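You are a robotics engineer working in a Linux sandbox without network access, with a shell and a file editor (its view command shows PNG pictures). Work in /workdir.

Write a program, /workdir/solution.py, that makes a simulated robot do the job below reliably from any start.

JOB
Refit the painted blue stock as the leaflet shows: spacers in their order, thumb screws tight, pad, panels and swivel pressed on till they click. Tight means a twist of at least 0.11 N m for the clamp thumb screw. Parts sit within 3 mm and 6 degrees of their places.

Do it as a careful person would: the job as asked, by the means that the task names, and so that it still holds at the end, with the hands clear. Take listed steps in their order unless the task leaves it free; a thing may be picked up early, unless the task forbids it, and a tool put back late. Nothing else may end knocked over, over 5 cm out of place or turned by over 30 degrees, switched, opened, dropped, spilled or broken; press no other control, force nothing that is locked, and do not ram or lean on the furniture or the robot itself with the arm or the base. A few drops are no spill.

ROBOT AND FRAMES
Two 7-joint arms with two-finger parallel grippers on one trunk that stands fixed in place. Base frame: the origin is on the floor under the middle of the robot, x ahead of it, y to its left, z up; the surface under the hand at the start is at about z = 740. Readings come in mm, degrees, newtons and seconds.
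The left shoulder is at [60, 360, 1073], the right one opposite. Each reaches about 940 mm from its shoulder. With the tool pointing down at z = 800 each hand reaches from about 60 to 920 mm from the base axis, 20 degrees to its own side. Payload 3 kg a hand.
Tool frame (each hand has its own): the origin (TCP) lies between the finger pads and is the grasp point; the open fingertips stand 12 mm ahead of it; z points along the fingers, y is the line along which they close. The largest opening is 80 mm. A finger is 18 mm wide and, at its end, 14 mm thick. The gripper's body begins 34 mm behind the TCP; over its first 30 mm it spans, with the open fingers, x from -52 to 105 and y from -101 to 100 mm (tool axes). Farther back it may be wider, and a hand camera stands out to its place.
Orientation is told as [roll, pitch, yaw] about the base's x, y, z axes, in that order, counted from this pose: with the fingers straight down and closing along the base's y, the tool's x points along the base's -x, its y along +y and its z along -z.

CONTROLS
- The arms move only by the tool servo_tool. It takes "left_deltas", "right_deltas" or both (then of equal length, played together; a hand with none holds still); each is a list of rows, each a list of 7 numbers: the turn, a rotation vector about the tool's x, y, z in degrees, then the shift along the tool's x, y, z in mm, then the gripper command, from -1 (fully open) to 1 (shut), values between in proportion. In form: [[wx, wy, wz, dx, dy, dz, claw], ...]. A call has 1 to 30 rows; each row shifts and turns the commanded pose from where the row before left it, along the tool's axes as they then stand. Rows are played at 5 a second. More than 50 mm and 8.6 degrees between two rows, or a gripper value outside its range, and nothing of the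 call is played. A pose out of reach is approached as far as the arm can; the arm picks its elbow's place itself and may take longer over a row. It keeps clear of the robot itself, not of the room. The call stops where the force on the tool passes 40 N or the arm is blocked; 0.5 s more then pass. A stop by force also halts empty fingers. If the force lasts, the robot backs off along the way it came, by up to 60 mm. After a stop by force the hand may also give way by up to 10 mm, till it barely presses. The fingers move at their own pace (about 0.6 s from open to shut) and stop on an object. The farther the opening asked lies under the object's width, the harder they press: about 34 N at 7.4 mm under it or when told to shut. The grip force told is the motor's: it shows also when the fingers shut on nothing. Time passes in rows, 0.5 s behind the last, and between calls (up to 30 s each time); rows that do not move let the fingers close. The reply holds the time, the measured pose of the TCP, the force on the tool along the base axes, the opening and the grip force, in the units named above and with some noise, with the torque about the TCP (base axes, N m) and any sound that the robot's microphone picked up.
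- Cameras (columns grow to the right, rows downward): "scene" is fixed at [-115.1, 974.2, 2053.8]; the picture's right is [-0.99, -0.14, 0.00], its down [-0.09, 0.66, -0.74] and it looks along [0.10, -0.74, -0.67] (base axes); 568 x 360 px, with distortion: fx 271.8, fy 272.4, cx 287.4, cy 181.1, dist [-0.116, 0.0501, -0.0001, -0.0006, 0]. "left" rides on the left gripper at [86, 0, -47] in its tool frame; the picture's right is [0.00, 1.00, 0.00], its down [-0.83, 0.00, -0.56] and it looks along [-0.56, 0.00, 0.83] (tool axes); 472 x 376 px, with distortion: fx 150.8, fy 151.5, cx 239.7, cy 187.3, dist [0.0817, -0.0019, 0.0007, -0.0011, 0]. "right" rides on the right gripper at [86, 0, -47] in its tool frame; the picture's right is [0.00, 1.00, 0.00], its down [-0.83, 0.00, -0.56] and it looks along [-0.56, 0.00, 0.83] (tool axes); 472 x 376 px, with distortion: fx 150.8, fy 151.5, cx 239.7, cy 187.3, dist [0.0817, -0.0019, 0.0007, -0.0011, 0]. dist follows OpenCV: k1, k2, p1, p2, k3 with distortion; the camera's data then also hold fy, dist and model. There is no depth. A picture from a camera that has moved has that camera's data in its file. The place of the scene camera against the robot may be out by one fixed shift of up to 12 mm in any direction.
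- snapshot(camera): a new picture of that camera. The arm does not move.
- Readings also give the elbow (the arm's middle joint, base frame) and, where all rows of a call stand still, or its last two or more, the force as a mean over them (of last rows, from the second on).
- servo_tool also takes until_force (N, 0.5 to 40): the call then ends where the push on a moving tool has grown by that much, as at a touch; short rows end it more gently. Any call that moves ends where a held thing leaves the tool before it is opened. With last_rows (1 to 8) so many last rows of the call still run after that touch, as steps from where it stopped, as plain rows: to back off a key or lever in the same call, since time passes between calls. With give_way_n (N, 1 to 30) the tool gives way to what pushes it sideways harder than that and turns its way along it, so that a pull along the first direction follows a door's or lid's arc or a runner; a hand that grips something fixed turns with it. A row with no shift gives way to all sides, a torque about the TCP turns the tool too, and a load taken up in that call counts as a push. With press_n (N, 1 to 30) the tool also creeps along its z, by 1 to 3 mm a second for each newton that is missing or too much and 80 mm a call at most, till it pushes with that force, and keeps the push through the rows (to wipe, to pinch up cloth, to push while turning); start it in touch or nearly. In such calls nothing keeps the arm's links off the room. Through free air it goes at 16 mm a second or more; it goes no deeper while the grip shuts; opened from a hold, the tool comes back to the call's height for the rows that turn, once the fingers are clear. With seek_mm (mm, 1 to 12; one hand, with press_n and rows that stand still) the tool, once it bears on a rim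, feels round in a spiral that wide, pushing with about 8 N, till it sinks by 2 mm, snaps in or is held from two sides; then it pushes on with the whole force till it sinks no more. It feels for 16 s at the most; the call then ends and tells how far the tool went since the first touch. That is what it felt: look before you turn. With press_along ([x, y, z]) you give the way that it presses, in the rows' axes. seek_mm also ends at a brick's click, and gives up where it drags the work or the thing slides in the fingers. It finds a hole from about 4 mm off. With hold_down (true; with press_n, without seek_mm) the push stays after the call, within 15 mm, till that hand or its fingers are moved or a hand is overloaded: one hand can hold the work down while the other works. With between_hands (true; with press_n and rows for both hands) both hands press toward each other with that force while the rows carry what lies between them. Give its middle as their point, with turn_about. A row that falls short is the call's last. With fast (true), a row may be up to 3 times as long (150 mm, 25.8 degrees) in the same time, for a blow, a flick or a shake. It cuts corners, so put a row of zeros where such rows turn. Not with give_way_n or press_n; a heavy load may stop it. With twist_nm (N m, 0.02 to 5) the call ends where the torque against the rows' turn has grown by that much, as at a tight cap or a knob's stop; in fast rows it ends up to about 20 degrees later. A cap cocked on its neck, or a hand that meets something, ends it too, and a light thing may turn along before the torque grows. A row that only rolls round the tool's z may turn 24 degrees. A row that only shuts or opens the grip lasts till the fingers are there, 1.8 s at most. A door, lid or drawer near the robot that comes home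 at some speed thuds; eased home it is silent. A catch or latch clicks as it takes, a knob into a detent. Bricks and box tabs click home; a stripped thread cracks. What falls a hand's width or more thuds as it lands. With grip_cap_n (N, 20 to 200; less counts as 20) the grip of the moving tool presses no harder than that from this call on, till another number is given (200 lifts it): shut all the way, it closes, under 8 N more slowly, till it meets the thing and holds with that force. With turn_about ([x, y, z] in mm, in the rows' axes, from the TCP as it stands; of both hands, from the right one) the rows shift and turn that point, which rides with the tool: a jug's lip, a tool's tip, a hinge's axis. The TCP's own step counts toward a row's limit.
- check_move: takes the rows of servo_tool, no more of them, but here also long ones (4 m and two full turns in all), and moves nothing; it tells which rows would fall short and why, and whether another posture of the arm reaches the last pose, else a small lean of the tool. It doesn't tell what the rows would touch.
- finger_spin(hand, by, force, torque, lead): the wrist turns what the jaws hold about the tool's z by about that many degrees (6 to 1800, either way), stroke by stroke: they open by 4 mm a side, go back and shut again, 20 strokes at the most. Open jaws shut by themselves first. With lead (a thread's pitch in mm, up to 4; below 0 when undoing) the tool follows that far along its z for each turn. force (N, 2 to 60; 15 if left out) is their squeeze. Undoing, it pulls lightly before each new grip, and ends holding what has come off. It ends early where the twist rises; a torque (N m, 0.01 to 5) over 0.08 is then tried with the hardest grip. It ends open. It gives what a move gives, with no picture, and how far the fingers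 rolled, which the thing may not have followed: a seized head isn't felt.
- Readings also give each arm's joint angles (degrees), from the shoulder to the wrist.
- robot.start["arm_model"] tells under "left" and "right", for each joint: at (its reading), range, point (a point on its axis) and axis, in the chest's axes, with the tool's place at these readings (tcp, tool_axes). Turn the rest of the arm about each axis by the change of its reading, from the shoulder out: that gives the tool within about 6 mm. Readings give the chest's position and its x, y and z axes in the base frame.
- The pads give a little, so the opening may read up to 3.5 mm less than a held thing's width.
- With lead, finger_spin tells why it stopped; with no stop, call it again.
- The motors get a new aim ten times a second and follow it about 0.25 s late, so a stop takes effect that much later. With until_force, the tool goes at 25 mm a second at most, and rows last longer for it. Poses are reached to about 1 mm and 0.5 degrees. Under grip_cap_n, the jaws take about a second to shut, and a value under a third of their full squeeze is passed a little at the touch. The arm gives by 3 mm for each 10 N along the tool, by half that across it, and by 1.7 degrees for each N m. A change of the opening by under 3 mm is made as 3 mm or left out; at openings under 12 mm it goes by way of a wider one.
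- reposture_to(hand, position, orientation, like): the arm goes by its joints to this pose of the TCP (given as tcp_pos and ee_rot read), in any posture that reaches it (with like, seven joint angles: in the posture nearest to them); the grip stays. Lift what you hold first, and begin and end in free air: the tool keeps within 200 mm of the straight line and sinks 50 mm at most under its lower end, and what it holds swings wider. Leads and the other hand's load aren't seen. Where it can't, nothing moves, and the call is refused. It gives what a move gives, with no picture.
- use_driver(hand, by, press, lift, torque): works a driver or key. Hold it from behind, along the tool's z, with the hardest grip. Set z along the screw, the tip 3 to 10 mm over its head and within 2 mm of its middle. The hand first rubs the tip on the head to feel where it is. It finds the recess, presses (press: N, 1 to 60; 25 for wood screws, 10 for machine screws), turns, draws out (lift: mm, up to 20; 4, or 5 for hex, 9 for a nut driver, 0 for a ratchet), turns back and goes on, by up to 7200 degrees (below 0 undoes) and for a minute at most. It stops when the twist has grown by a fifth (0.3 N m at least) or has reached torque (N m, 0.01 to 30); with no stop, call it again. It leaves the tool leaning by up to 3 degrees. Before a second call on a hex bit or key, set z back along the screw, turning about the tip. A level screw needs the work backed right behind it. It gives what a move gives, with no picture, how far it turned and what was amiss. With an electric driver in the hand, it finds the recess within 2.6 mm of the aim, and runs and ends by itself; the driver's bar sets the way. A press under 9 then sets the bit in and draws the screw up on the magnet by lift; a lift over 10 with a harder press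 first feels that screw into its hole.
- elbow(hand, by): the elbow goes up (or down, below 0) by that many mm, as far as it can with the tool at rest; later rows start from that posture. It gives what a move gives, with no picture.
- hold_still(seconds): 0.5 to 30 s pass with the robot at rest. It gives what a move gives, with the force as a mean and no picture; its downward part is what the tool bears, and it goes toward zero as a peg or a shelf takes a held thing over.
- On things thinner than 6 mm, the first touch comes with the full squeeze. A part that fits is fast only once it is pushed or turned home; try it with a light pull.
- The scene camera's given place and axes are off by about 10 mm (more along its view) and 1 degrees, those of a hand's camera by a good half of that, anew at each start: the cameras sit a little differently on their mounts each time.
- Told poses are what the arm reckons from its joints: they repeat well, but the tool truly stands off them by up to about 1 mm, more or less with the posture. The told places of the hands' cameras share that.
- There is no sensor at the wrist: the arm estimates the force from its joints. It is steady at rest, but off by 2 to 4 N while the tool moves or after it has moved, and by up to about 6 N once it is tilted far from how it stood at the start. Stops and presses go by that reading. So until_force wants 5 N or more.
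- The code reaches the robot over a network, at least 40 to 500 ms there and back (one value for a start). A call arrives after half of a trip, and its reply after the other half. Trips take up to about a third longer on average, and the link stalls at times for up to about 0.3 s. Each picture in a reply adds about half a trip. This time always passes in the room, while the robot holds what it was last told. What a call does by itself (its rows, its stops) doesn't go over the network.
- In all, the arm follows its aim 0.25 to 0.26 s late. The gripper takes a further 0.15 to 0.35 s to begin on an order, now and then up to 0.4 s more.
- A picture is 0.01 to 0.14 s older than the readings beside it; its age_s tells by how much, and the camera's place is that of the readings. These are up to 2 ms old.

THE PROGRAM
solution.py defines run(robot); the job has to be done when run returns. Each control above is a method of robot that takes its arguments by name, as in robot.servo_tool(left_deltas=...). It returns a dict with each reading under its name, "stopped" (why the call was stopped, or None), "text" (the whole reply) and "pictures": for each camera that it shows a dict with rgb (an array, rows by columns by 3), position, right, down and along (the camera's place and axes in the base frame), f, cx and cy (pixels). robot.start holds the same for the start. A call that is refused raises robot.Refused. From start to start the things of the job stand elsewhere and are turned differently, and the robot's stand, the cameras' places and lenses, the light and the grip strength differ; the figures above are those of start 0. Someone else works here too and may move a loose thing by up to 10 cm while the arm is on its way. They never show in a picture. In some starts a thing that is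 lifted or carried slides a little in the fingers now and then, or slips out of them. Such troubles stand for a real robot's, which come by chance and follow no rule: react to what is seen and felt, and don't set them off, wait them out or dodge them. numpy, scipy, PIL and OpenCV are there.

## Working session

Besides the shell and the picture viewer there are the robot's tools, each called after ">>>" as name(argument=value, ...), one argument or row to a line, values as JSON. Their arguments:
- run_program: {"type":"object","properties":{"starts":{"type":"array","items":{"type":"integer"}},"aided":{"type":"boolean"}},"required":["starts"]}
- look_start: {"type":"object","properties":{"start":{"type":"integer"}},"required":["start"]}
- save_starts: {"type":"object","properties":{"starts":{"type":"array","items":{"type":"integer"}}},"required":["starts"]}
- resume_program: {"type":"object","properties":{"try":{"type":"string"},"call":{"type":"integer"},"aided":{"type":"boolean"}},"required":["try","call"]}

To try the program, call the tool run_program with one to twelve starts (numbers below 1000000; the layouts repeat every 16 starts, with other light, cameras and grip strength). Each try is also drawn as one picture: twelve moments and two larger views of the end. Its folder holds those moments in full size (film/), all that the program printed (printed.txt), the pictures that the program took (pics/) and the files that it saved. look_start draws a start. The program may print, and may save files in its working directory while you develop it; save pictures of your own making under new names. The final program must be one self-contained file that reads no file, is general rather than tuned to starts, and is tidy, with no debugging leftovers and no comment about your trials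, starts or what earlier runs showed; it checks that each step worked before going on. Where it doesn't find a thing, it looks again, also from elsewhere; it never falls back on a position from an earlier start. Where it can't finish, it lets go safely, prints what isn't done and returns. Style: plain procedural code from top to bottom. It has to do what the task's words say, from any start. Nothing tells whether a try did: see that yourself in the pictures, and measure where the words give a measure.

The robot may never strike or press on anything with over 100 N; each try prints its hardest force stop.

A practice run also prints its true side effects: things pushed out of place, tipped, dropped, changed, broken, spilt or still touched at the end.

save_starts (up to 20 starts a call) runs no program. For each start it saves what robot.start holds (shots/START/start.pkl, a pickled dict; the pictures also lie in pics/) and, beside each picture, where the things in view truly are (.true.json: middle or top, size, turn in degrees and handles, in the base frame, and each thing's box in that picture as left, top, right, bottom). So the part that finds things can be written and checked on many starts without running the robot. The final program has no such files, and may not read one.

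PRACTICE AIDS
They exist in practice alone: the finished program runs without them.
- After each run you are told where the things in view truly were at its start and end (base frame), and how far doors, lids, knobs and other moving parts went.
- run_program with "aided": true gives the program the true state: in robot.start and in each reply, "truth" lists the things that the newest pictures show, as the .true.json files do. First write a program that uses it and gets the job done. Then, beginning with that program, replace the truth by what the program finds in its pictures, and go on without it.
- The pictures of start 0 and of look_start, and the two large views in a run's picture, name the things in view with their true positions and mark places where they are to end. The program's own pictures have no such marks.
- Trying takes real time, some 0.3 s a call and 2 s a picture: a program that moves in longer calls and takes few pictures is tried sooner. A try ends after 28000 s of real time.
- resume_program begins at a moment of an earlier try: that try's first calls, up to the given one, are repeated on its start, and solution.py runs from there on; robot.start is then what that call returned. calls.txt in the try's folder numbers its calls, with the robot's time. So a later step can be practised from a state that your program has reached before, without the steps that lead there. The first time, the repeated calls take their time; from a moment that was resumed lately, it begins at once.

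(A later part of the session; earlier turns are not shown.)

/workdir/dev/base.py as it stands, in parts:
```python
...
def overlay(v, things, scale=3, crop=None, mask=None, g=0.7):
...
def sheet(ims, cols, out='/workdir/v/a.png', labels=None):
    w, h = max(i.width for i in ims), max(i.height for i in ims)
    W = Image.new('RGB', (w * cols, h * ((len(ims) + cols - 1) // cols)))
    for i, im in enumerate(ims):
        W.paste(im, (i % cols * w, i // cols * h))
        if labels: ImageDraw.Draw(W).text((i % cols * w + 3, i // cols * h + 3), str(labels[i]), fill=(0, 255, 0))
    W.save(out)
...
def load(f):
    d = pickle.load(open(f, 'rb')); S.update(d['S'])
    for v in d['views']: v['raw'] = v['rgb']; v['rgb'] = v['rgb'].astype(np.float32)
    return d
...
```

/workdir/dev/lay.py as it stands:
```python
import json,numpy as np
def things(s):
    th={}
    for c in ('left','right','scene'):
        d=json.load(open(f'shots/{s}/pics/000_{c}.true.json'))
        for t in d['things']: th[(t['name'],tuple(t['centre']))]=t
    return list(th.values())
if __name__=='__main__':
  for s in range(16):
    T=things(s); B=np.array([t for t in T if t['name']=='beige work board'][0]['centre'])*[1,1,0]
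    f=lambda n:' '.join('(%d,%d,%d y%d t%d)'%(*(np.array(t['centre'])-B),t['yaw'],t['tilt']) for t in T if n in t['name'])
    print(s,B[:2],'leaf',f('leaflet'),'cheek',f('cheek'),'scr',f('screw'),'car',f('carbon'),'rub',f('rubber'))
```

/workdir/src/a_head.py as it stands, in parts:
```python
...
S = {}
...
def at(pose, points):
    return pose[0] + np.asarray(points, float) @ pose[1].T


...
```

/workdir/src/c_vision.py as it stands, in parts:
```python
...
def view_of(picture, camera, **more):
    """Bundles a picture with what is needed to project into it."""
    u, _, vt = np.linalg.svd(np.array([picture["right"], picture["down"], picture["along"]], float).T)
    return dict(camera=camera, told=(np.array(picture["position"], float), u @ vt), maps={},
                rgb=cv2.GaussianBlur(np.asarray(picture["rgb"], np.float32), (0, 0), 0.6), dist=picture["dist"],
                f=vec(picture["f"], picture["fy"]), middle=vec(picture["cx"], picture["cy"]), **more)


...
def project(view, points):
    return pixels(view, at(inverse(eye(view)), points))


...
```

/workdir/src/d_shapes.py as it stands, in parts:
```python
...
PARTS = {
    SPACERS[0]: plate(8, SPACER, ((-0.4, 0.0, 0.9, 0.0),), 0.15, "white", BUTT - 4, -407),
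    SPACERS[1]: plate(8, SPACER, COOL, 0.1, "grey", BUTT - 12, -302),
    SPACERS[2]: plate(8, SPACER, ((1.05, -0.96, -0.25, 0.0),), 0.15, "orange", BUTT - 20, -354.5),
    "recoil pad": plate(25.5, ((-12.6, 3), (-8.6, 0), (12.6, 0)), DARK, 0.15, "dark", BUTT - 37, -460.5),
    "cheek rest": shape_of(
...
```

View /workdir/runs/045_start2/film.png

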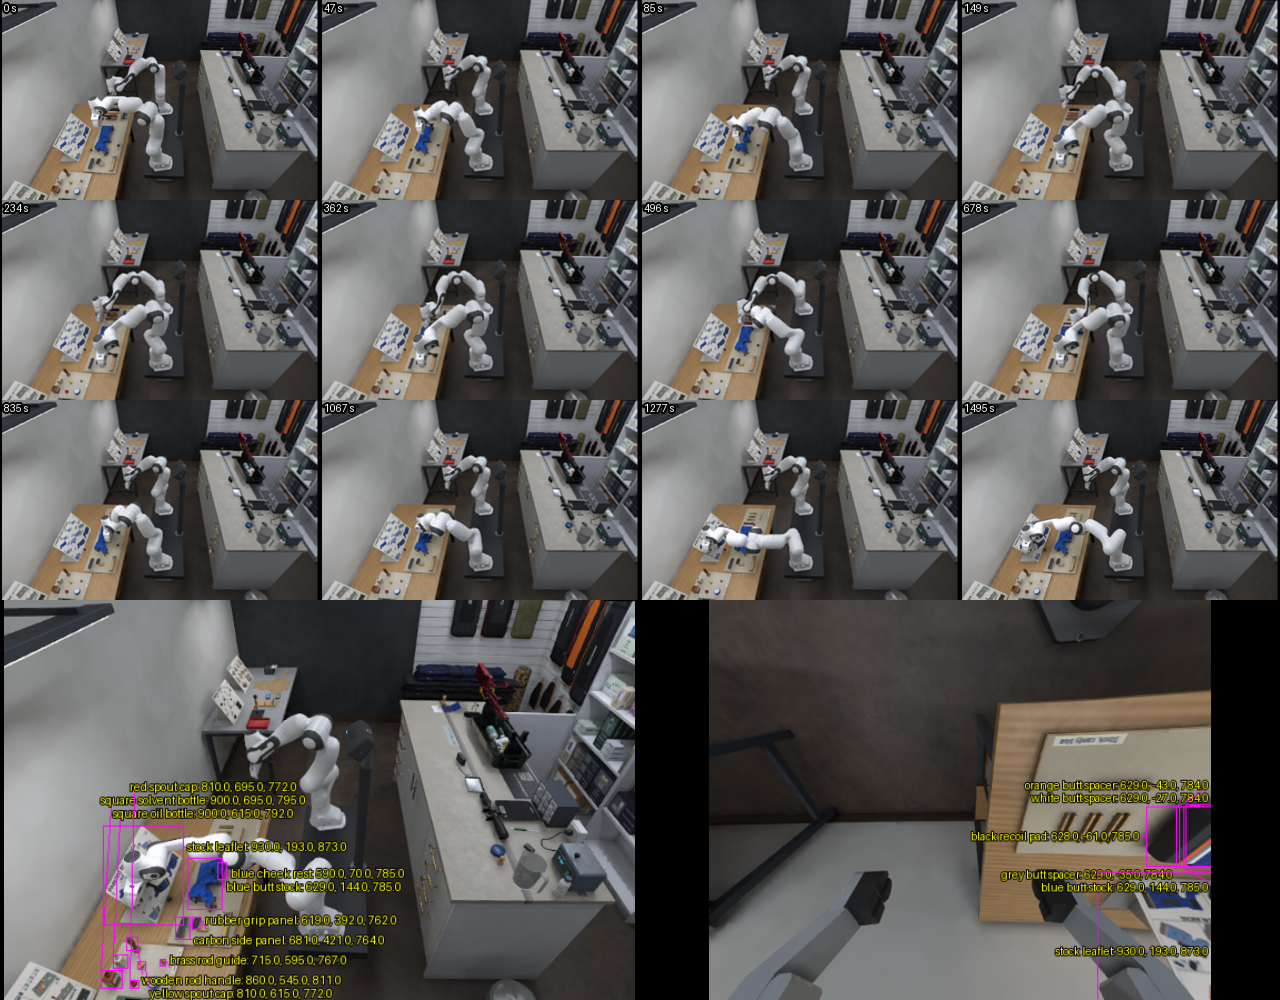

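```bash
cd /workdir; cat dev/base.py; cat dev/plan1.py; grep -v "  far " runs/045_start3/log.txt | cut -c1-200 | awk '$1>440' | head -120
```

```text
import pickle, glob, sys, time
from PIL import Image, ImageDraw
for f in sorted(glob.glob('/workdir/src/[a-j]_*.py')):
    exec(compile(open(f).read(), f, 'exec'))
np.set_printoptions(suppress=True, precision=2, linewidth=200)
RUNS = {int(d.split('start')[-1]): d for d in sorted(glob.glob('/workdir/runs/03[34]_start*'))}
def lv(f):
    p = pickle.load(open(f, 'rb'))
    return view_of(p, p['hand'], tool=p['tool'], jaws=p['w'], truth=p['truth'], raw=p['rgb'], name=f.split('/')[-1][:-4])
def lvs(s, pat): return [lv(f) for f in sorted(glob.glob(RUNS[s] + '/' + pat + '.pkl'))]
def tr(v, name):
    t = v['truth'] or []
    if isinstance(t, dict): t = t['things']
    return [x for x in t if name in x['name']]
def fresh():
    S['mount'] = {c: np.zeros(6) for c in ('left', 'right', 'scene')}; S['white'] = {c: vec(136, 125, 110) for c in ('left', 'right', 'scene')}
fresh()
def overlay(v, things, scale=3, crop=None, mask=None, g=0.7):
    im = Image.fromarray((255 * (v['raw'] / 255.) ** g).astype(np.uint8)); im = im.resize((im.width * scale, im.height * scale), Image.BICUBIC)
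    d = ImageDraw.Draw(im); m = covered(v) if mask is None else mask; alluv = []
    for shape, pose in things:
        p, uv, n = contour(v, shape, pose, m)
        alluv += list(uv)
        for (u, w) in (uv + 0.5) * scale - 0.5: d.rectangle([u - .5, w - .5, u + .5, w + .5], fill=(255, 255, 0))
    if crop:
        c = ((np.min(alluv, 0) + np.max(alluv, 0)) / 2 if alluv else vec(236, 188)) * scale
        im = im.crop((int(c[0] - crop[0] / 2), int(c[1] - crop[1] / 2), int(c[0] + crop[0] / 2), int(c[1] + crop[1] / 2)))
    return im
def sheet(ims, cols, out='/workdir/v/a.png', labels=None):
    w, h = max(i.width for i in ims), max(i.height for i in ims)
    W = Image.new('RGB', (w * cols, h * ((len(ims) + cols - 1) // cols)))
    for i, im in enumerate(ims):
        W.paste(im, (i % cols * w, i // cols * h))
        if labels: ImageDraw.Draw(W).text((i % cols * w + 3, i // cols * h + 3), str(labels[i]), fill=(0, 255, 0))
    W.save(out)
def flat(vs, o, u, w, a0, a1, b0, b1, res=0.25, grid=10, g=0.6, mode='median'):
    o, u, w = map(np.array, (o, u, w))
    a, b = np.meshgrid(np.arange(a0, a1, res), np.arange(b0, b1, res)); P = o + a[..., None] * u + b[..., None] * w
    ims = []
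    for v in vs:
        uv = project(v, P).astype(np.float32)
        im = cv2.remap(v['raw'], uv, None, cv2.INTER_CUBIC).astype(float); im[sample(covered(v), uv, 1) > 0] = np.nan; ims.append(im)
    return ims
def gridim(im, a0, a1, b0, b1, res, grid=10, g=0.6):
    im = Image.fromarray((255 * (np.nan_to_num(im).clip(0, 255) / 255.) ** g).astype(np.uint8)); d = ImageDraw.Draw(im)
    A = range(-(-a0 // grid) * grid, a1 + 1, grid)
    for b in range(-(-b0 // grid) * grid, b1 + 1, grid):
        d.text((0, (b - b0) / res - 5), str(b), fill=(255, 255, 0))
        for a in A:
            x, y = (a - a0) / res, (b - b0) / res; d.line([x - 1, y, x + 1, y], fill=(255, 0, 0)); d.line([x, y - 1, x, y + 1], fill=(255, 0, 0))
    for a in A: d.text(((a - a0) / res - 8, 0), str(a), fill=(255, 255, 0))
    return im

CAL = pickle.load(open('/workdir/dev/cal2.pkl', 'rb'))[1]
def setup(s):
    fresh()
    for h in HANDS: S['mount'][h] = CAL[s, h][0]
    S['stock'] = CAL[s, 'left'][1]
    S['bench'] = (S['stock'][0] * vec(1, 1, 0), turn(heading(S['stock'][1][:, 0]) * Z))
    for h in HANDS: S['white'][h] = board_colour(lvs(s, 'over_%s*' % h))
    S['poses'] = {n: bench(p['home'], turn(90 * Z) if n == 'swivel' else np.eye(3)) for n, p in PARTS.items() if 'home' in p}

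def rundir(s): return sorted(glob.glob('/workdir/runs/*_start%s' % s))[-1]
def load(f):
    d = pickle.load(open(f, 'rb')); S.update(d['S'])
    for v in d['views']: v['raw'] = v['rgb']; v['rgb'] = v['rgb'].astype(np.float32)
    return d
def fingers_on(im, v, scale):
    m = cv2.resize(covered(v), None, fx=scale, fy=scale, interpolation=cv2.INTER_NEAREST); e = m - cv2.erode(m, np.ones((3, 3), np.uint8))
    a = np.array(im); a[e > 0] = (255, 0, 0); return Image.fromarray(a)
exec(open('/workdir/dev/base.py').read())
reachable = lambda h, p: True
def gdesc(g, pose): 
    R = chain(pose, g['pose'])[1]
    return 'cost %.1f lean %s yaw %.0f at %s jaws %d' % (g['cost'], lean_and_yaw(R)[0][:2], lean_and_yaw(R)[1], g['pose'][0], g['jaws'])
for f in sys.argv[1:]:
    d = load('/workdir/runs/%s.pkl' % f); name = d['name']; S['poses'][name] = pose = d['result'][0]
    if 'screw' in name: across = unit(np.cross(pose[1][:, 2], Z)); S['poses'][name] = pose = pose[0], np.c_[np.cross(across, pose[1][:, 2]), across, pose[1][:, 2]]
    print(f, on_bench(pose[0]), pose[1][:, 2], hand_for(name), S['bench'][0], len(grasps(name)))
    for hand in [hand_for(name)]:
        t = time.time(); g = direct_grasp(hand, name); t1 = time.time(); r = relocation(hand, name)
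        print('  ', hand, 'direct', g and gdesc(g, pose), '| reloc', r and (gdesc(r[0], pose), on_bench(r[1][0]), r[1][1][:, 2]), '%.1f %.1f s' % (t1 - t, time.time() - t1))
 448   550    picked w 25.4
 451   552    inhand first thumb screw shift [0. 0. 0.] turn [0. 0. 0.] w 25.4 at [-140.4   44.7  826.7] yaw 0.0 tilt 66.7 | err [-0.4 -0.5 -0.2] true yaw 44.0 tilt 65 pic 72
 456   561      feel left [ -0.  -0. -14.] went 8.0 at [-139.7   45.5  768.5] F [ 1.5 -0.3  1.7] stop
 472   578    stock [  0.1   0.2 784.9] yaw -0.0 err [-0.6 -1.4 -0.1] yaw 0.0
 484   589    fit cheek rest score 0.50 at [-171.4 -425.7  769.8] yaw -80.1 tilt 1.4 | err [-0.2 -0.8 -0.7] true yaw -170.0 tilt 0 pics [76]
 485   589   pick right cheek rest cost 3.0 lean [-1.3 -0.4] yaw 10 at [0.8 0.  4. ] cant 0
 490   598    picked w 30.7
 493   602    inhand cheek rest shift [-0.2 -0.5  0.5] turn [-0.2 -2.8  0.8] w 30.7 at [-113.6  -73.8  836.3] yaw -1.0 tilt 3.1 | err [ 0.  -0.5 -1.6] true yaw -90.0 tilt 0 pic 80
 497   610      feel right [ -0.  -0. -14.] went 6.6 at [-114.9  -73.9  776.6] F [1.  0.9 1.7] stop
 498   611      press right 12 at [-114.2  -73.6  774.8] F [-0.8 -0.8  7.7]
 503   618      feel right [11.5 -0.   0. ] went 11.1 at [-101.   -74.3  787.6] F [-0.5  0.6 -1.8] 
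 504   620      feel right [35.  -0.   0.1] went 19.3 at [-81.7 -73.9 788. ] F [-1.   1.4 -1.1] stop
 513   636      feel right [40.4 -0.   0.1] went 21.0 at [-96.9 -74.2 793.4] F [-1.9  0.7  0.5] stop
 516   639      feel right [40.4 -0.   0.1] went 1.5 at [-95.6 -74.2 795.7] F [0.1 1.4 1.7] stop
 519   643      feel right [40.4 -0.   0.1] went 1.1 at [-95.  -74.4 791.2] F [-0.2  0.8  1.3] stop
 522   647      feel right [40.4 -0.   0.1] went 1.7 at [-94.  -74.8 794.9] F [0.5 2.2 0.1] stop
 525   650      feel right [40.4 -0.   0.1] went 1.1 at [-93.4 -74.7 792.1] F [1.4 1.5 1. ] stop
 539   663    stock [  4.1  -0.  785. ] yaw 0.0 err [-0.5 -1.6 -0. ] yaw 0.0
 539   663   NOT HOME cheek rest
 539   663 PART cheek rest real 377
 551   672    stock [  4.1  -0.3 785.4] yaw -0.0 err [-0.5 -1.9  0.4] yaw 0.0
 555   679      feel right [29.3 -0.  -0. ] went 9.4 at [-93.4 -74.  793.3] F [-0.6  0.1  1. ] stop
 558   683      feel right [29.3 -0.  -0. ] went 1.2 at [-92.9 -74.7 796.1] F [ 0.5 -0.9  0.1] stop
 561   687      feel right [29.3 -0.  -0. ] went 1.1 at [-92.1 -74.4 791.8] F [-0.9  2.7  1.9] stop
 564   690      feel right [29.3 -0.  -0. ] went 2.2 at [-90.6 -74.8 796. ] F [0.2 0.4 0.8] stop
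 567   694      feel right [29.3 -0.  -0. ] went 0.7 at [-90.5 -74.6 794. ] F [-1.6  1.4  1.6] stop
 581   705    stock [  6.7  -0.2 785.3] yaw 0.1 err [-0.9 -1.8  0.3] yaw 0.0
 581   705   NOT HOME cheek rest
 581   705 PART cheek rest real 401
 593   714    stock [  6.9  -0.3 785.5] yaw 0.1 err [-0.7 -1.9  0.5] yaw 0.0
 601   724      feel right [29.1  0.  -0. ] went 9.1 at [-90.6 -74.8 794.8] F [-0.8  0.2  1. ] stop
 604   728      feel right [29.1  0.  -0. ] went 0.9 at [-90.1 -74.6 797. ] F [-0.3  0.1  1.2] stop
 607   732      feel right [29.1  0.  -0. ] went 1.7 at [-89.  -74.2 792. ] F [ 1.3 -1.   0.7] stop
 610   736      feel right [29.1  0.  -0. ] went 9.5 at [-77.4 -74.7 797.9] F [-0.1  0.7 -0.1] stop
 613   740      feel right [29.1  0.  -0. ] went 1.4 at [-76.8 -74.8 795.1] F [-0.3  1.2  0.8] stop
 627   752    stock [ 10.2  -0.  785.1] yaw 0.2 err [-0.4 -1.6  0.1] yaw 0.0
 627   752   home cheek rest
 627   752 PART first thumb screw real 427
 640   766    stock [ 10.8   1.9 784.8] yaw 0.2 err [ 0.2  0.3 -0.2] yaw 0.0
 652   777    fit first thumb screw score 0.43 at [-130.    51.3  767.1] yaw -3.3 tilt 65.4 | err [-0.3  0.6 -0.1] true yaw 60.0 tilt 66 pics [99]
 653   777   pick left first thumb screw cost 4.6 lean [ -2.9 -12.6] yaw 167 at [0. 0. 0.] cant 0
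 661   796    picked w 25.7
 666   805    inhand first thumb screw shift [-0.   0.2 -0.6] turn [ 0.1 -0.4 -0.1] w 25.4 at [-14.9 -33.2 868.8] yaw -179.6 tilt 0.6 | err [-0.5  0.2  0.3] true yaw -135.0 tilt 3 pic 103
 669   811      feel left [ -0.   -0.  -13.5] went 11.1 at [-15.3 -34.5 826.5] F [-3.3 -2.6 -0.5] stop
 676   821       fingers rolled: 720.0
 682   869       fingers rolled: 720.0
 685   930       fingers rolled: 710.0
 685   930       STOP the twist at the wrist rose to the torque asked for
 698   999    stock [ 10.3   2.  785. ] yaw 0.1 err [0.7 0.4 0. ] yaw 0.0
 698   999    fit first thumb screw score 0.45 at [-15.3 -33.1 822.5] yaw -1.6 tilt 5.6 | err [-0.1  1.9  2.1] true yaw -134.0 tilt 0 pics [104]
 698   999   home first thumb screw
 698   999 PART second thumb screw real 554
 710  1011    stock [ 10.4   2.  785.3] yaw 0.0 err [0.7 0.4 0.3] yaw 0.0
 724  1024    fit second thumb screw score 0.25 at [127.8 143.5 754.1] yaw -164.0 tilt 70.3 | err [0.3 0.1 0.9] true yaw -37.0 tilt 67 pics [110]
 740  1074    fit carbon panel score 0.39 at [128.8  58.2 747.4] yaw 2.3 tilt 26.2 | err [ 0.7  1.2 -0.1] true yaw -87.0 tilt 29 pics [113]
 740  1074 TROUBLE <run_path>.Trouble: there is no way to move the carbon panel ['f', 'refit', 'bring', 'drop_in', 'fetch', 'set_aside']
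 742  1078 PART second thumb screw real 622
 742  1078   survey
 772  1105    leaflet [ 166. -108.    0.] 4.3 score 0.61
 785  1119    stock [ 10.2   2.  785.3] yaw 0.0 err [0.6 0.3 0.3] yaw 0.0
 799  1131    fit second thumb screw score 0.26 at [127.8 143.5 754.2] yaw 178.9 tilt 69.5 | err [0.3 0.2 0.9] true yaw -37.0 tilt 67 pics [126]
 815  1181    fit carbon panel score 0.48 at [129.   58.3 747.4] yaw 3.1 tilt 27.1 | err [ 0.8  1.3 -0.1] true yaw -87.0 tilt 29 pics [129]
 815  1181 TROUBLE <run_path>.Trouble: there is no way to move the carbon panel ['f', 'refit', 'bring', 'drop_in', 'fetch', 'set_aside']
 817  1184 PART second thumb screw real 706
 817  1184   survey
 846  1210    leaflet [ 166. -108.    0.] 4.3 score 0.62
 859  1223    stock [ 10.3   2.  785. ] yaw 0.0 err [ 0.7  0.4 -0. ] yaw 0.0
 873  1236    fit second thumb screw score 0.28 at [127.8 143.6 754.2] yaw -176.4 tilt 70.2 | err [0.4 0.1 1. ] true yaw -37.0 tilt 67 pics [142]
 889  1287    fit carbon panel score 0.44 at [129.   58.4 747.4] yaw 3.1 tilt 27.4 | err [ 0.8  1.4 -0.1] true yaw -87.0 tilt 29 pics [145]
 889  1287 TROUBLE <run_path>.Trouble: there is no way to move the carbon panel ['f', 'refit', 'bring', 'drop_in', 'fetch', 'set_aside']
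 891  1290 PART second thumb screw real 794
 891  1290   survey
 920  1316    leaflet [ 166. -108.    0.] 4.3 score 0.62
 934  1331    stock [ 10.3   2.  785.2] yaw 0.0 err [0.7 0.4 0.2] yaw 0.0
 948  1342    fit second thumb screw score 0.25 at [127.5 143.4 754.5] yaw 4.4 tilt 70.2 | err [0.1 0.1 1.3] true yaw -37.0 tilt 67 pics [158]
 965  1390    fit carbon panel score 0.50 at [128.8  58.2 747.1] yaw 2.8 tilt 27.2 | err [ 0.7  1.2 -0.4] true yaw -87.0 tilt 29 pics [161]
 965  1390 TROUBLE <run_path>.Trouble: there is no way to move the carbon panel ['f', 'refit', 'bring', 'drop_in', 'fetch', 'set_aside']
```

```bash
cd /workdir; for s in 2 4 5 6; do echo "== $s"; awk '/PART cheek/{p=1} /home cheek/{print; p=0} p' runs/045_start$s/log.txt | grep -v "  far " | grep -E "feel|STOP|home|HOME|stock|press|TROUBLE" | cut -c1-130; grep "FINAL cheek" runs/045_start$s/log.txt; done
```

```text
== 2
 446   607    stock [ -0.5   0.1 784.3] yaw -0.0 err [ 0.9 -1.4 -0.7] yaw 0.0
 472   647      feel right [ -0.  -0. -14.] went 8.2 at [-119.5 -103.9  778.8] F [-0.3  0.7 -0.9] stop
 504   694      feel right [ -0.  -0. -14.] went 8.6 at [-114.8  -73.9  775.7] F [ 0.2 -0.7 -2.9] stop
 505   696      press right 12 at [-114.   -72.8  773.6] F [-3.7 -1.8 12.8]
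 511   705      feel right [11.5 -0.   0. ] went 10.6 at [-102.   -73.6  787.9] F [-0.4 -0.1 -3.1] 
 512   708      feel right [35.  -0.   0.1] went 20.3 at [-81.7 -73.6 787.3] F [ 1.   0.1 -2.5] stop
 522   725      feel right [41.1 -0.   0.2] went 21.9 at [-97.8 -73.3 792.2] F [-3.   0.4 -2.4] stop
 525   730      feel right [41.1 -0.   0.2] went 11.4 at [-86.6 -74.2 795.9] F [-2.1  2.5 -2.2] stop
 528   734      feel right [41.1 -0.   0.2] went 1.7 at [-85.7 -73.1 790.9] F [-1.8  0.6 -2.2] stop
 531   739      feel right [41.1 -0.   0.2] went 1.2 at [-85.  -73.3 796.5] F [-1.3  1.7 -1.2] stop
 534   743      feel right [41.1 -0.   0.2] went 1.6 at [-84.4 -73.4 794.4] F [-0.3 -0.4 -1.3] stop
 548   758    stock [  3.7  -0.3 784.4] yaw -0.2 err [ 0.2 -1.8 -0.6] yaw 0.0
 548   758   home cheek rest
== 4
 529   577    stock [ -0.5   1.7 785.2] yaw -0.2 err [ 0.9 -0.4  0.2] yaw 0.0
 556   606      feel left [ -0.  -0. -14.] went 8.6 at [-115.9  -74.   776.1] F [ 1.2 -0.6  0.7] stop
 557   607      press left 12 at [-115.8  -74.1  776. ] F [-0.7  2.4 12.5]
 564   614      feel left [11.5 -0.   0. ] went 6.7 at [-106.7  -74.1  789.3] F [ 3.1 -0.8 -2.5] stop
 565   618      feel left [35.  -0.1  0.1] went 25.9 at [-80.8 -74.3 789.3] F [ 1.7  0.6 -2.5] stop
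 576   634      feel left [38.3 -0.1  0.1] went 18.9 at [-98.  -73.  793.7] F [-3.1 -2.1  1.7] stop
 579   638      feel left [38.3 -0.1  0.1] went 10.8 at [-87.1 -73.1 797.4] F [ 0.7 -0.4 -0.6] stop
 582   641      feel left [38.3 -0.1  0.1] went 0.5 at [-87.2 -73.1 791.9] F [-1.4 -0.6  2.2] stop
 585   645      feel left [38.3 -0.1  0.1] went 1.2 at [-86.6 -73.1 797. ] F [ 1.5 -0.9 -0.2] stop
 588   648      feel left [38.3 -0.1  0.1] went 0.7 at [-85.8 -73.7 794.3] F [-0.4 -1.1  0.7] stop
 602   658    stock [  3.5   0.8 785.3] yaw -0.5 err [-0.1 -0.3  0.3] yaw 0.0
 602   658   home cheek rest
 996  1408 FINAL cheek rest [-1.4 -0.2  0. ] yaw 0.0 tilt 1
== 5
 475   531    stock [  0.7   1.9 786.2] yaw 0.2 err [-1.2 -1.6  1.2] yaw 0.0
 503   560      feel left [ -0.  -0. -14.] went 8.5 at [-112.6  -73.6  775.6] F [-1.1  0.6  1.7] stop
 504   562      press left 12 at [-112.5  -73.7  775.6] F [-3.6  2.6 11.2]
 510   568      feel left [11.5  0.   0.1] went 4.7 at [-106.1  -72.5  789.3] F [ 0.1  0.4 -0.4] stop
 513   571      feel left [11.5  0.   0.1] went 3.4 at [-107.4  -73.5  790.3] F [0.3 1.  0. ] stop
 516   575      feel left [11.5  0.   0.1] went 3.8 at [-107.   -73.3  787.4] F [-0.6  0.3 -0.2] stop
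 520   579      feel left [11.5  0.   0.1] went 3.1 at [-107.7  -72.2  790.6] F [-0.4 -0.1 -0.5] stop
 523   583      feel left [11.5  0.   0.1] went 11.5 at [-99.3 -72.1 788.6] F [-0.7 -0.1 -0.3] 
 524   586      feel left [35.   0.1  0.2] went 19.3 at [-80.  -72.  788.5] F [-2.6  1.7  2. ] stop
 526   587       STOP stopped in row 2 (left hand): the force on the tool passed its limit at 40 N (the readings are from after th
 537   603      feel left [40.1  0.1  0.2] went 20.5 at [-96.3 -72.4 794.5] F [-0.2 -0.3  1. ] stop
 540   606      feel left [40.1  0.1  0.2] went 1.6 at [-95.2 -73.5 797.7] F [-0.1 -0.6  2.5] stop
 543   610      feel left [40.1  0.1  0.2] went 7.0 at [-85.6 -73.6 791.3] F [-1.   0.3  1.2] stop
 546   614      feel left [40.1  0.1  0.2] went 1.4 at [-84.4 -73.7 796.7] F [-1.9 -0.3  1.9] stop
 549   617      feel left [40.1  0.1  0.2] went 1.3 at [-84.1 -73.1 794.3] F [-1.3  0.8  1.9] stop
 563   630    stock [  3.9   1.2 785.7] yaw -0.6 err [-1.  -1.2  0.7] yaw 0.0
 563   630   home cheek rest
1009  1430 FINAL cheek rest [-2.7  0.5  0. ] yaw 0.0 tilt 1
== 6
 479   553    stock [  1.1   2.7 784.6] yaw 0.1 err [ 0.3  0.8 -0.4] yaw 0.0
 508   584      feel left [ -0.  -0. -14.] went 6.5 at [-111.3  -71.9  775.1] F [-0.3  1.1  1.4] stop
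 509   585      press left 12 at [-111.1  -71.9  774.5] F [-2.7  2.7 10.9]
 514   592      feel left [11.5  0.   0. ] went 10.8 at [-98.4 -71.8 788.5] F [-1.9  0.  -2. ] 
 515   594      feel left [35.   0.   0.1] went 18.6 at [-79.8 -72.1 788.7] F [-3.2  1.7 -1.1] stop
 524   609      feel left [41.5  0.   0.2] went 22.5 at [-95.3 -71.8 792.5] F [-2.6  0.9  0.9] stop
 527   612      feel left [41.5  0.   0.2] went 0.7 at [-95.1 -71.5 795.1] F [-1.1  1.1 -0.7] stop
 530   616      feel left [41.5  0.   0.2] went 1.4 at [-94.1 -73.2 791.4] F [0.1 1.1 0.9] stop
 533   620      feel left [41.5  0.   0.2] went 8.6 at [-82.7 -72.3 794.5] F [-0.7 -0.2 -0.2] stop
 536   624      feel left [41.5  0.   0.2] went 0.7 at [-82.6 -73.8 792. ] F [-0.8  1.1  1.7] stop
 550   634    stock [  5.3   1.5 785. ] yaw -0.5 err [-0.5  0.6  0. ] yaw 0.0
 550   634   home cheek rest
 969  1427 FINAL cheek rest [-2.4 -0.2  0. ] yaw 0.0 tilt 1
```

```bash
cd /workdir; cat > dev/t1.py <<'E'
exec(open('/workdir/dev/base.py').read())
import json
d=load('/workdir/runs/045_start3/survey020.pkl')
fs=sorted(glob.glob('/workdir/runs/045_start3/pics/*.png'))
print(len(fs), fs[:20])
ims=[]
for f in fs[3:17]:
    im=Image.open(f).convert('RGB'); j=json.load(open(f[:-4]+'.json'))
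    v=view_of(dict(j,rgb=np.array(im)), 'left' if 'left' in f else 'right')
    uv=project(v, at(S['stock'], np.array([[-50,-75,-15.]])))[0]
    a=(255*(np.array(im)/255.)**0.7).astype(np.uint8)
    ims.append(Image.fromarray(a).crop((int(uv[0]-70),int(uv[1]-50),int(uv[0]+70),int(uv[1]+50))).resize((420,300),Image.BICUBIC))
sheet(ims[:12],3)
E
python3 dev/t1.py
```

```text
Traceback (most recent call last):
  File "/workdir/dev/t1.py", line 3, in <module>
    d=load('/workdir/runs/045_start3/survey020.pkl')
  File "<string>", line 65, in load
FileNotFoundError: [Errno 2] No such file or directory: '/workdir/runs/045_start3/survey020.pkl'
```

View /workdir/v/a.png

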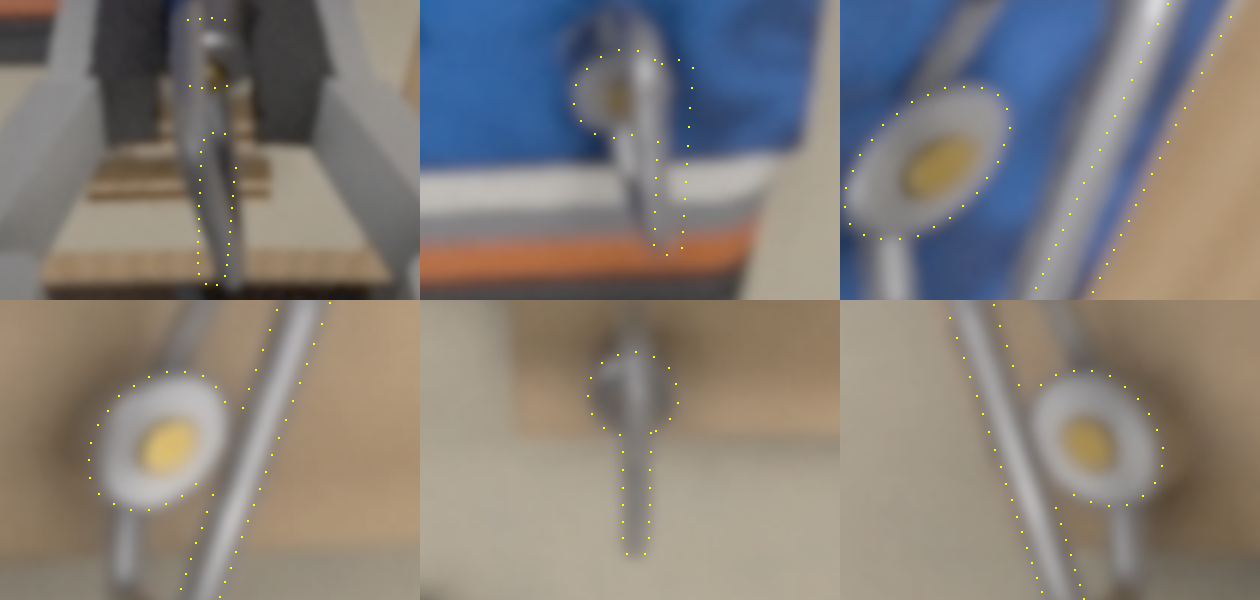

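```bash
cd /workdir; f=$(ls runs/045_start3/survey*.pkl | head -1); sed -i "s#runs/045_start3/survey020.pkl#$f#" dev/t1.py; python3 dev/t1.py | cut -c1-300
```

```text
166 ['/workdir/runs/045_start3/pics/000_left.png', '/workdir/runs/045_start3/pics/000_right.png', '/workdir/runs/045_start3/pics/000_scene.png', '/workdir/runs/045_start3/pics/006_right.png', '/workdir/runs/045_start3/pics/010_right.png', '/workdir/runs/045_start3/pics/015_right.png', '/workdir/runs
```

View /workdir/v/a.png

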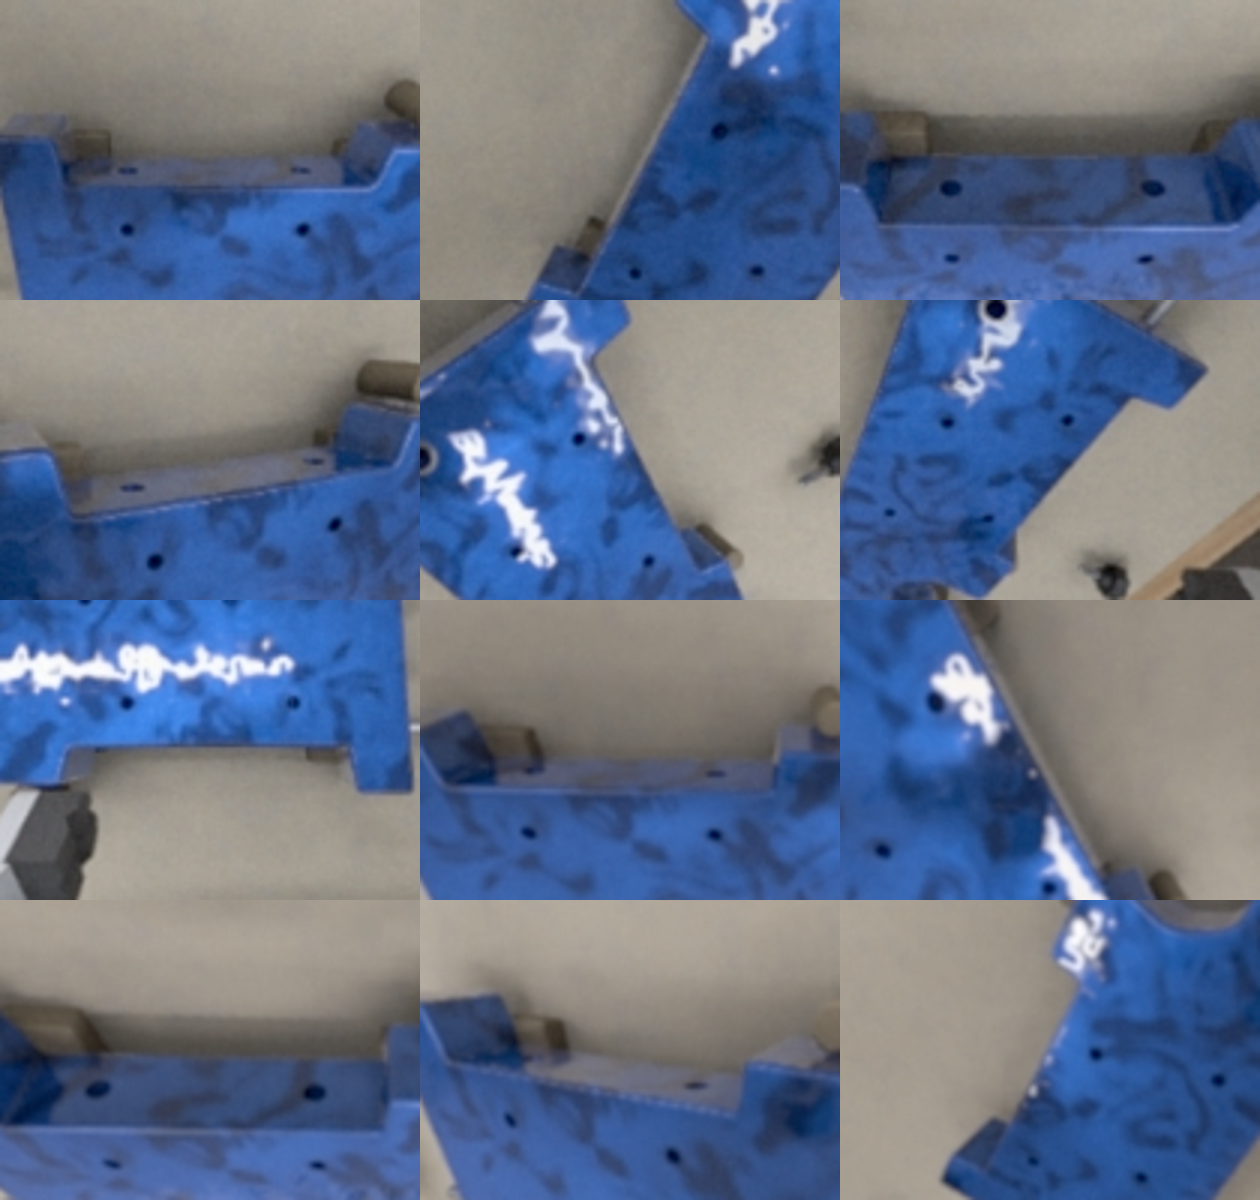

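```bash
cd /workdir; awk '/PART carbon/{p=1} /home carbon/{print; p=0} p' runs/045_start6/log.txt | grep -v "  far " | cut -c1-210; echo; awk '/PART rubber/{p=1} p' runs/045_start5/log.txt | grep -v "  far " | cut -c1-190
```

```text
 836  1296 PART carbon panel real 752
 848  1304    stock [  2.    1.9 784.5] yaw -0.9 err [ 0.2  1.  -0.5] yaw -1.0
 861  1315    fit carbon panel score 0.46 at [115.2 236.4 751.3] yaw -31.7 tilt 21.0 | err [ 0.1 -0.8 -3.2] true yaw -118.0 tilt 23 pics [129]
 862  1315   pick left carbon panel cost 6.4 lean [ 6.8 17.2] yaw -121 at [  0.  -15.3  13.5] cant 0
 872  1329    picked w 31.0
 878  1336    inhand carbon panel shift [ 0.6 -0.6 -2.7] turn [-0.8  0.1 -0.8] w 31.0 at [ 24.6 -46.  826.9] yaw -0.2 tilt 0.7 | err [-0.3  0.  -0.5] true yaw -90.0 tilt 0 pic 133
 884  1342      feel left [ -0.   -0.  -13.5] went 3.6 at [ 26.5 -61.7 821.9] F [0.1 0.  1.3] stop
 888  1347      feel left [ -0.   -0.  -13.5] went 7.6 at [ 25.7 -62.9 817.9] F [0.5 0.1 2.8] stop
 896  1359      feel left [ -0.  -0. -16.] went 9.2 at [ 26.1 -46.6 826.8] F [0.7 0.9 1.3] stop
 897  1360      press left 14 at [ 26.3 -46.7 826.6] F [-1.5  3.1 13.3]
 898  1361      press left 22 at [ 26.3 -46.7 826.4] F [-4.7  4.8 22.1]
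 899  1361       heard: snap
 899  1363      press left 30 at [ 26.5 -46.4 825.3] F [-10.7   5.2  30.9]
 900  1363       STOP stopped in row 2 (left hand): the force on the tool passed its limit at 40 N (the readings are from after the stop); the commanded pose is now the mea
 913  1374    stock [  3.9   1.4 784.7] yaw -0.9 err [ 0.1  0.5 -0.3] yaw -1.0
 913  1374    fit carbon panel score 0.71 at [ 27.2 -46.8 804.4] yaw -0.6 tilt 0.9 | err [0.2 0.2 0. ] true yaw -91.0 tilt 0 pics [134]
 913  1374   home carbon panel

 717  1115 PART rubber panel real 672
 729  1126    stock [  2.7   1.5 785.6] yaw -0.3 err [-0.2 -0.9  0.6] yaw 0.0
 742  1137    fit rubber panel score 0.75 at [119.3 179.5 748.6] yaw 89.5 tilt 23.7 | err [-0.8 -0.9  0.5] true yaw 0.0 tilt 25 pics [109]
 743  1137   pick left rubber panel cost 7.6 lean [-0.2  1.2] yaw -0 at [ 0.   0.8 13.8] cant 0
 752  1151    picked w 54.7
 758  1158    inhand rubber panel shift [-0.1  0.  -1.2] turn [-0.2  0.9 -0. ] w 57.0 at [ 27.  100.5 826.3] yaw -0.4 tilt 1.1 | err [0.2 0.  2.4] true yaw -91.0 tilt 1 pic 113
 761  1161      feel left [ -0.   -0.  -13.5] went 2.5 at [ 27.6 100.2 826.7] F [0.5 1.2 2. ] stop
 764  1164      feel left [ -0.   -0.  -13.5] went 2.5 at [ 26.9  98.5 826.7] F [-0.3  0.7  2.8] stop
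 769  1169      feel left [ -0.   -0.  -13.5] went 4.0 at [ 27.3 101.9 825.2] F [0.  3.3 0.3] stop
 772  1172      feel left [ -0.   -0.  -13.5] went 2.4 at [ 28.3  98.7 826.8] F [-0.1  1.3  1.7] stop
 775  1176      feel left [ -0.   -0.  -13.5] went 3.1 at [ 28.  101.2 826.1] F [-0.5  0.9  2. ] stop
 780  1180      feel left [ -0.   -0.  -13.5] went 2.5 at [ 26.  100.2 826.7] F [-0.7 -0.9  1.5] stop
 783  1184      feel left [ -0.   -0.  -13.5] went 2.3 at [ 29.   99.5 826.9] F [-0.2  0.5  2.6] stop
 786  1186      feel left [ -0.   -0.  -13.5] went 2.4 at [ 26.9  97.4 826.8] F [0.2 1.1 1.7] stop
 789  1190      feel left [ -0.   -0.  -13.5] went 9.1 at [ 27.6 102.5 820.1] F [-1.4  1.5  2.7] stop
 797  1202      feel left [ -0.  -0. -16.] went 10.8 at [ 27.2  99.7 829.9] F [-1.   0.9  1.2] stop
 798  1203      press left 14 at [ 27.3  99.6 829.7] F [-6.7  2.2 14.7]
 799  1203       heard: snap
 799  1204      press left 22 at [ 27.9  99.5 828.7] F [-8.7  3.6 21.1]
 812  1214    stock [  2.9   1.6 785.1] yaw -0.2 err [-0.  -0.8  0.1] yaw 0.0
 812  1214    fit rubber panel score 0.80 at [ 26.7  99.8 805.1] yaw -0.6 tilt 1.9 | err [-1.1 -1.7  1.2] true yaw -90.0 tilt 0 pics [114]
 812  1214   home rubber panel
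 812  1214 PART carbon panel real 732
 824  1221    stock [  2.2   1.2 785.8] yaw -0.2 err [-0.7 -1.2  0.8] yaw 0.0
 838  1233    fit carbon panel score 0.56 at [ 22.4 212.7 761.2] yaw 77.0 tilt 2.4 | err [-0.5 -1.8  1.8] true yaw 167.0 tilt 0 pics [120]
 839  1233   carry carbon panel to [-140.  145.  760.] yaw -135
 839  1233   pick left carbon panel cost 20.5 lean [-6.2 -6.4] yaw -14 at [ 0.  30.  11.5] cant 7
 848  1255    picked w 31.5
 852  1260    inhand carbon panel shift [-0.  -0.2  2.5] turn [ 3.  -1.1 -0. ] w 31.5 at [-138.8  144.4  808.7] yaw 134.8 tilt 3.2 | err [-0.7 -1.  -0.7] true yaw -135.0 tilt 3 pic 124
 854  1265      feel left [ -0.  -0. -14.] went 9.6 at [-160.9  123.7  772.9] F [-0.7 -0.3  1.9] stop
 869  1278    fit carbon panel score 0.62 at [-139.4  144.1  761.2] yaw 135.4 tilt 0.6 | err [-0.3 -1.3  1.8] true yaw -135.0 tilt 0 pics [125]
 870  1278   pick left carbon panel cost 5.0 lean [0.6 0.1] yaw -135 at [ 0.  30.  11.5] cant 0
 879  1292    picked w 31.1
 885  1299    inhand carbon panel shift [-0.  -0.3  4.7] turn [-0.3 -5.1 -0. ] w 31.1 at [ 25.8 -47.3 820.8] yaw 179.5 tilt 5.1 | err [-1.1 -1.7  0.4] true yaw -91.0 tilt 5 pic 129
 891  1303    inhand carbon panel shift [-0.1 -0.2  0.3] turn [-0.4 -0.3  0.1] w 31.1 at [ 25.8 -46.8 825. ] yaw 179.8 tilt 0.3 | err [-1.1 -1.2  0.6] true yaw -90.0 tilt 1 pic 130
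 893  1306      feel left [ -0.   -0.  -13.5] went 4.4 at [ 26.8 -77.6 825.2] F [-0.9  0.5  0.7] stop
 896  1309      feel left [ -0.   -0.  -13.5] went 4.5 at [ 26.3 -78.3 825.1] F [-0.1 -0.2 -0.1] stop
 899  1313      feel left [ -0.   -0.  -13.5] went 3.2 at [ 26.3 -76.1 826.4] F [-0.5  0.7  1.4] stop
 902  1316      feel left [ -0.   -0.  -13.5] went 4.2 at [ 27.  -78.3 825.4] F [-0.9  0.8  0.4] stop
 905  1320      feel left [ -0.   -0.  -13.5] went 3.3 at [ 27.9 -76.6 826.3] F [-2.   0.1  0.5] stop
 909  1325      feel left [ -0.   -0.  -13.5] went 9.6 at [ 25.5 -77.7 820. ] F [-0.7  0.9  1.6] stop
 915  1335      feel left [ -0.  -0. -16.] went 10.1 at [ 26.6 -46.8 827.2] F [-0.9  0.5  1.1] stop
 916  1336      press left 14 at [ 27.  -46.9 827. ] F [-3.7  2.9 12.9]
 917  1338      press left 22 at [ 27.1 -46.9 826.9] F [-8.   4.7 22.2]
 918  1338       heard: snap
 918  1339      press left 30 at [ 26.6 -46.7 825.7] F [-10.8   6.   28. ]
 932  1352    stock [  1.7   1.1 786. ] yaw -0.2 err [-1.2 -1.3  1. ] yaw 0.0
 932  1352    fit carbon panel score 0.71 at [ 25.4 -46.4 805.5] yaw -0.1 tilt 0.9 | err [-0.5 -1.8  1.1] true yaw -90.0 tilt 0 pics [131]
 932  1352   home carbon panel
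 932  1352 PART swivel real 820
 944  1362    stock [  0.9   1.9 786.3] yaw -0.2 err [-2.  -0.5  1.3] yaw 0.0
 956  1373    fit swivel score 0.34 at [-154.6  202.7  779.9] yaw 90.0 tilt 1.1 | err [ 0.6 -0.7  1.6] true yaw 0.0 tilt 0 pics [137]
 957  1373   pick left swivel cost 0.0 lean [0.4 1. ] yaw 11 at [0.  0.  8.5] cant 0
 963  1381    picked w 12.7
 969  1388    inhand swivel shift [0.1 0.2 2.6] turn [0.2 1.1 0.2] w 12.7 at [  32.7 -142.7  831.4] yaw -0.6 tilt 1.3 | err [-0.2 -0.3  1.1] true yaw -93.0 tilt 1 pic 140
 971  1391      feel left [ -0.   -0.  -13.5] went 4.3 at [  32.6 -142.3  830. ] F [-1.  -0.6  0.6] stop
 976  1396      feel left [ -0.   -0.  -13.5] went 3.1 at [  31.2 -143.9  831.2] F [-0.2  0.6  1. ] stop
 979  1400      feel left [ -0.   -0.  -13.5] went 3.8 at [  32.  -141.6  830.5] F [1.2 0.5 0.7] stop
 986  1406      feel left [ -0.   -0.  -13.5] went 3.1 at [  33.  -143.5  831.2] F [ 0.2 -0.6  0.8] stop
 990  1411      feel left [ -0.   -0.  -13.5] went 11.8 at [  33.5 -141.7  822.5] F [-1.5  1.2  2.9] 
 991  1411       heard: snap
 991  1412      press left 12 at [  32.8 -141.8  821.3] F [-6.5  1.6 10.8]
1007  1427    stock [  1.3   1.7 786. ] yaw -0.2 err [-1.6 -0.7  1. ] yaw 0.0
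1007  1427    fit swivel score 0.37 at [  32.6 -143.3  810.8] yaw -2.8 tilt 0.7 | err [-1.3 -1.7  1.4] true yaw -93.0 tilt 0 pics [141]
1007  1427   home swivel
1008  1430 END real 863
1009  1430 FINAL white spacer [-1.8  0.5 -1. ] yaw 90.0 tilt 90
1009  1430 FINAL grey spacer [-1.8  0.5 -1. ] yaw 90.0 tilt 90
1009  1430 FINAL orange spacer [-1.8  0.5 -1. ] yaw 90.0 tilt 90
1009  1430 FINAL recoil pad [-1.8 -0.5  0. ] yaw 90.0 tilt 90
1009  1430 FINAL cheek rest [-2.7  0.5  0. ] yaw 0.0 tilt 1
1009  1430 FINAL first thumb screw [-0.3  0.5 -0.2] yaw 75.0 tilt 0
1009  1430 FINAL second thumb screw [-1.3  0.5 -0.2] yaw -84.0 tilt 0
1009  1430 FINAL rubber panel [ 0.   0.6 -0.1] yaw 0.0 tilt 0
1009  1430 FINAL carbon panel [-1.3  0.5  0.4] yaw 0.0 tilt 0
1009  1430 FINAL swivel [-1.3  0.4 -1.2] yaw -3.0 tilt 0
```

```bash
cd /workdir; python3 dev/lay.py | cut -c1-250; ls runs/033_start0 | head -30 | tr '\n' ' '; nproc
```

```text
0 [630.  20.] leaf  cheek (-117,-419,771 y156 t0) scr (-63,433,765 y56 t90) (-102,109,765 y-60 t90) car (115,350,764 y167 t6) rub (-46,326,763 y107 t25)
1 [530. 120.] leaf (283,16,873 y-89 t0) cheek (-113,-164,771 y140 t0) scr (-172,122,749 y-129 t67) (-56,-6,765 y-51 t90) car (107,382,764 y-179 t0) rub (-86,219,762 y69 t0)
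2 [580.  70.] leaf  cheek (-114,-305,771 y93 t0) scr (159,208,765 y-77 t90) (-121,122,765 y-54 t90) car (100,350,764 y-90 t0) rub (37,322,762 y-178 t25)
3 [580. -30.] leaf  cheek (-122,-375,771 y-170 t0) scr (186,216,749 y-37 t67) (-103,84,766 y89 t90) car (175,130,748 y-87 t29) rub (-17,397,762 y-144 t0)
4 [530. 120.] leaf (314,-12,873 y-87 t0) cheek (-117,-119,771 y151 t0) scr (-17,302,766 y-32 t90) (-29,382,766 y-54 t90) car (168,328,755 y47 t23) rub (-161,166,756 y52 t28)
5 [630.  70.] leaf  cheek (-107,-73,771 y88 t0) scr (-138,429,766 y-131 t90) (-57,314,762 y-104 t66) car (67,285,760 y167 t0) rub (165,252,750 y-1 t25)
6 [580. 120.] leaf  cheek (-115,-116,771 y-140 t0) scr (33,290,765 y114 t90) (-121,163,765 y-36 t90) car (160,310,755 y-118 t23) rub (-168,338,750 y168 t25)
7 [630.  20.] leaf  cheek (-91,29,771 y92 t0) scr (137,269,765 y-115 t90) (-127,204,765 y75 t90) car (139,360,757 y-49 t15) rub (-71,387,762 y-12 t0)
8 [480. 120.] leaf (325,59,873 y-101 t0) cheek (-113,-169,771 y85 t0) scr (-109,238,765 y-6 t90) (-144,94,765 y-55 t90) car (57,382,764 y-140 t0) rub (-159,158,756 y91 t23)
9 [630. -30.] leaf  cheek (-127,-249,771 y-100 t0) scr (17,443,753 y-7 t90) (-160,65,754 y132 t93) car (150,310,755 y31 t15) rub (-148,423,757 y-21 t20)
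10 [630.  70.] leaf  cheek (-125,-112,771 y41 t0) scr (-153,405,765 y-105 t90) (-51,36,765 y53 t90) car (159,331,755 y-163 t11) rub (-76,182,762 y21 t0)
11 [530. -30.] leaf  cheek (-98,-406,771 y103 t0) scr (-4,277,765 y147 t90) (-49,373,761 y156 t67) car (-115,174,760 y-77 t0) rub (132,349,763 y-47 t25)
12 [580.  70.] leaf (331,-22,873 y-93 t0) cheek (-110,-98,771 y66 t0) scr (-45,281,766 y-147 t90) (-72,188,766 y-112 t90) car (163,361,755 y129 t23) rub (52,333,762 y132 t0)
13 [580.  70.] leaf (338,-40,873 y-88 t0) cheek (-111,-408,771 y114 t0) scr (36,379,765 y-62 t90) (-63,88,765 y10 t90) car (149,365,756 y-177 t12) rub (-98,188,762 y125 t0)
14 [530. -30.] leaf (312,-19,873 y-89 t0) cheek (-111,52,771 y163 t0) scr (1,298,765 y119 t90) (160,371,765 y-45 t90) car (100,350,764 y-90 t0) rub (-34,386,762 y88 t0)
15 [580.  20.] leaf (328,-3,873 y-84 t0) cheek (-100,-11,771 y118 t0) scr (12,280,766 y-168 t90) (-76,328,766 y-15 t90) car (166,356,755 y41 t23) rub (-96,142,762 y160 t0)
2ls: cannot access 'runs/033_start0': No such file or directory
```

```bash
cd /workdir; cat > dev/t2.py <<'E'
exec(open('/workdir/dev/base.py').read())
ims=[]
for f in sys.argv[1:]:
    d=load('/workdir/runs/%s.pkl'%f)
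    for v in d['views']:
        ims.append(overlay(v,[(PARTS[d['name']],d['result'][0])],scale=1))
sheet(ims,3)
E
python3 dev/t2.py 045_start3/fit113 045_start2/fit113
```

```text
(no output)
```

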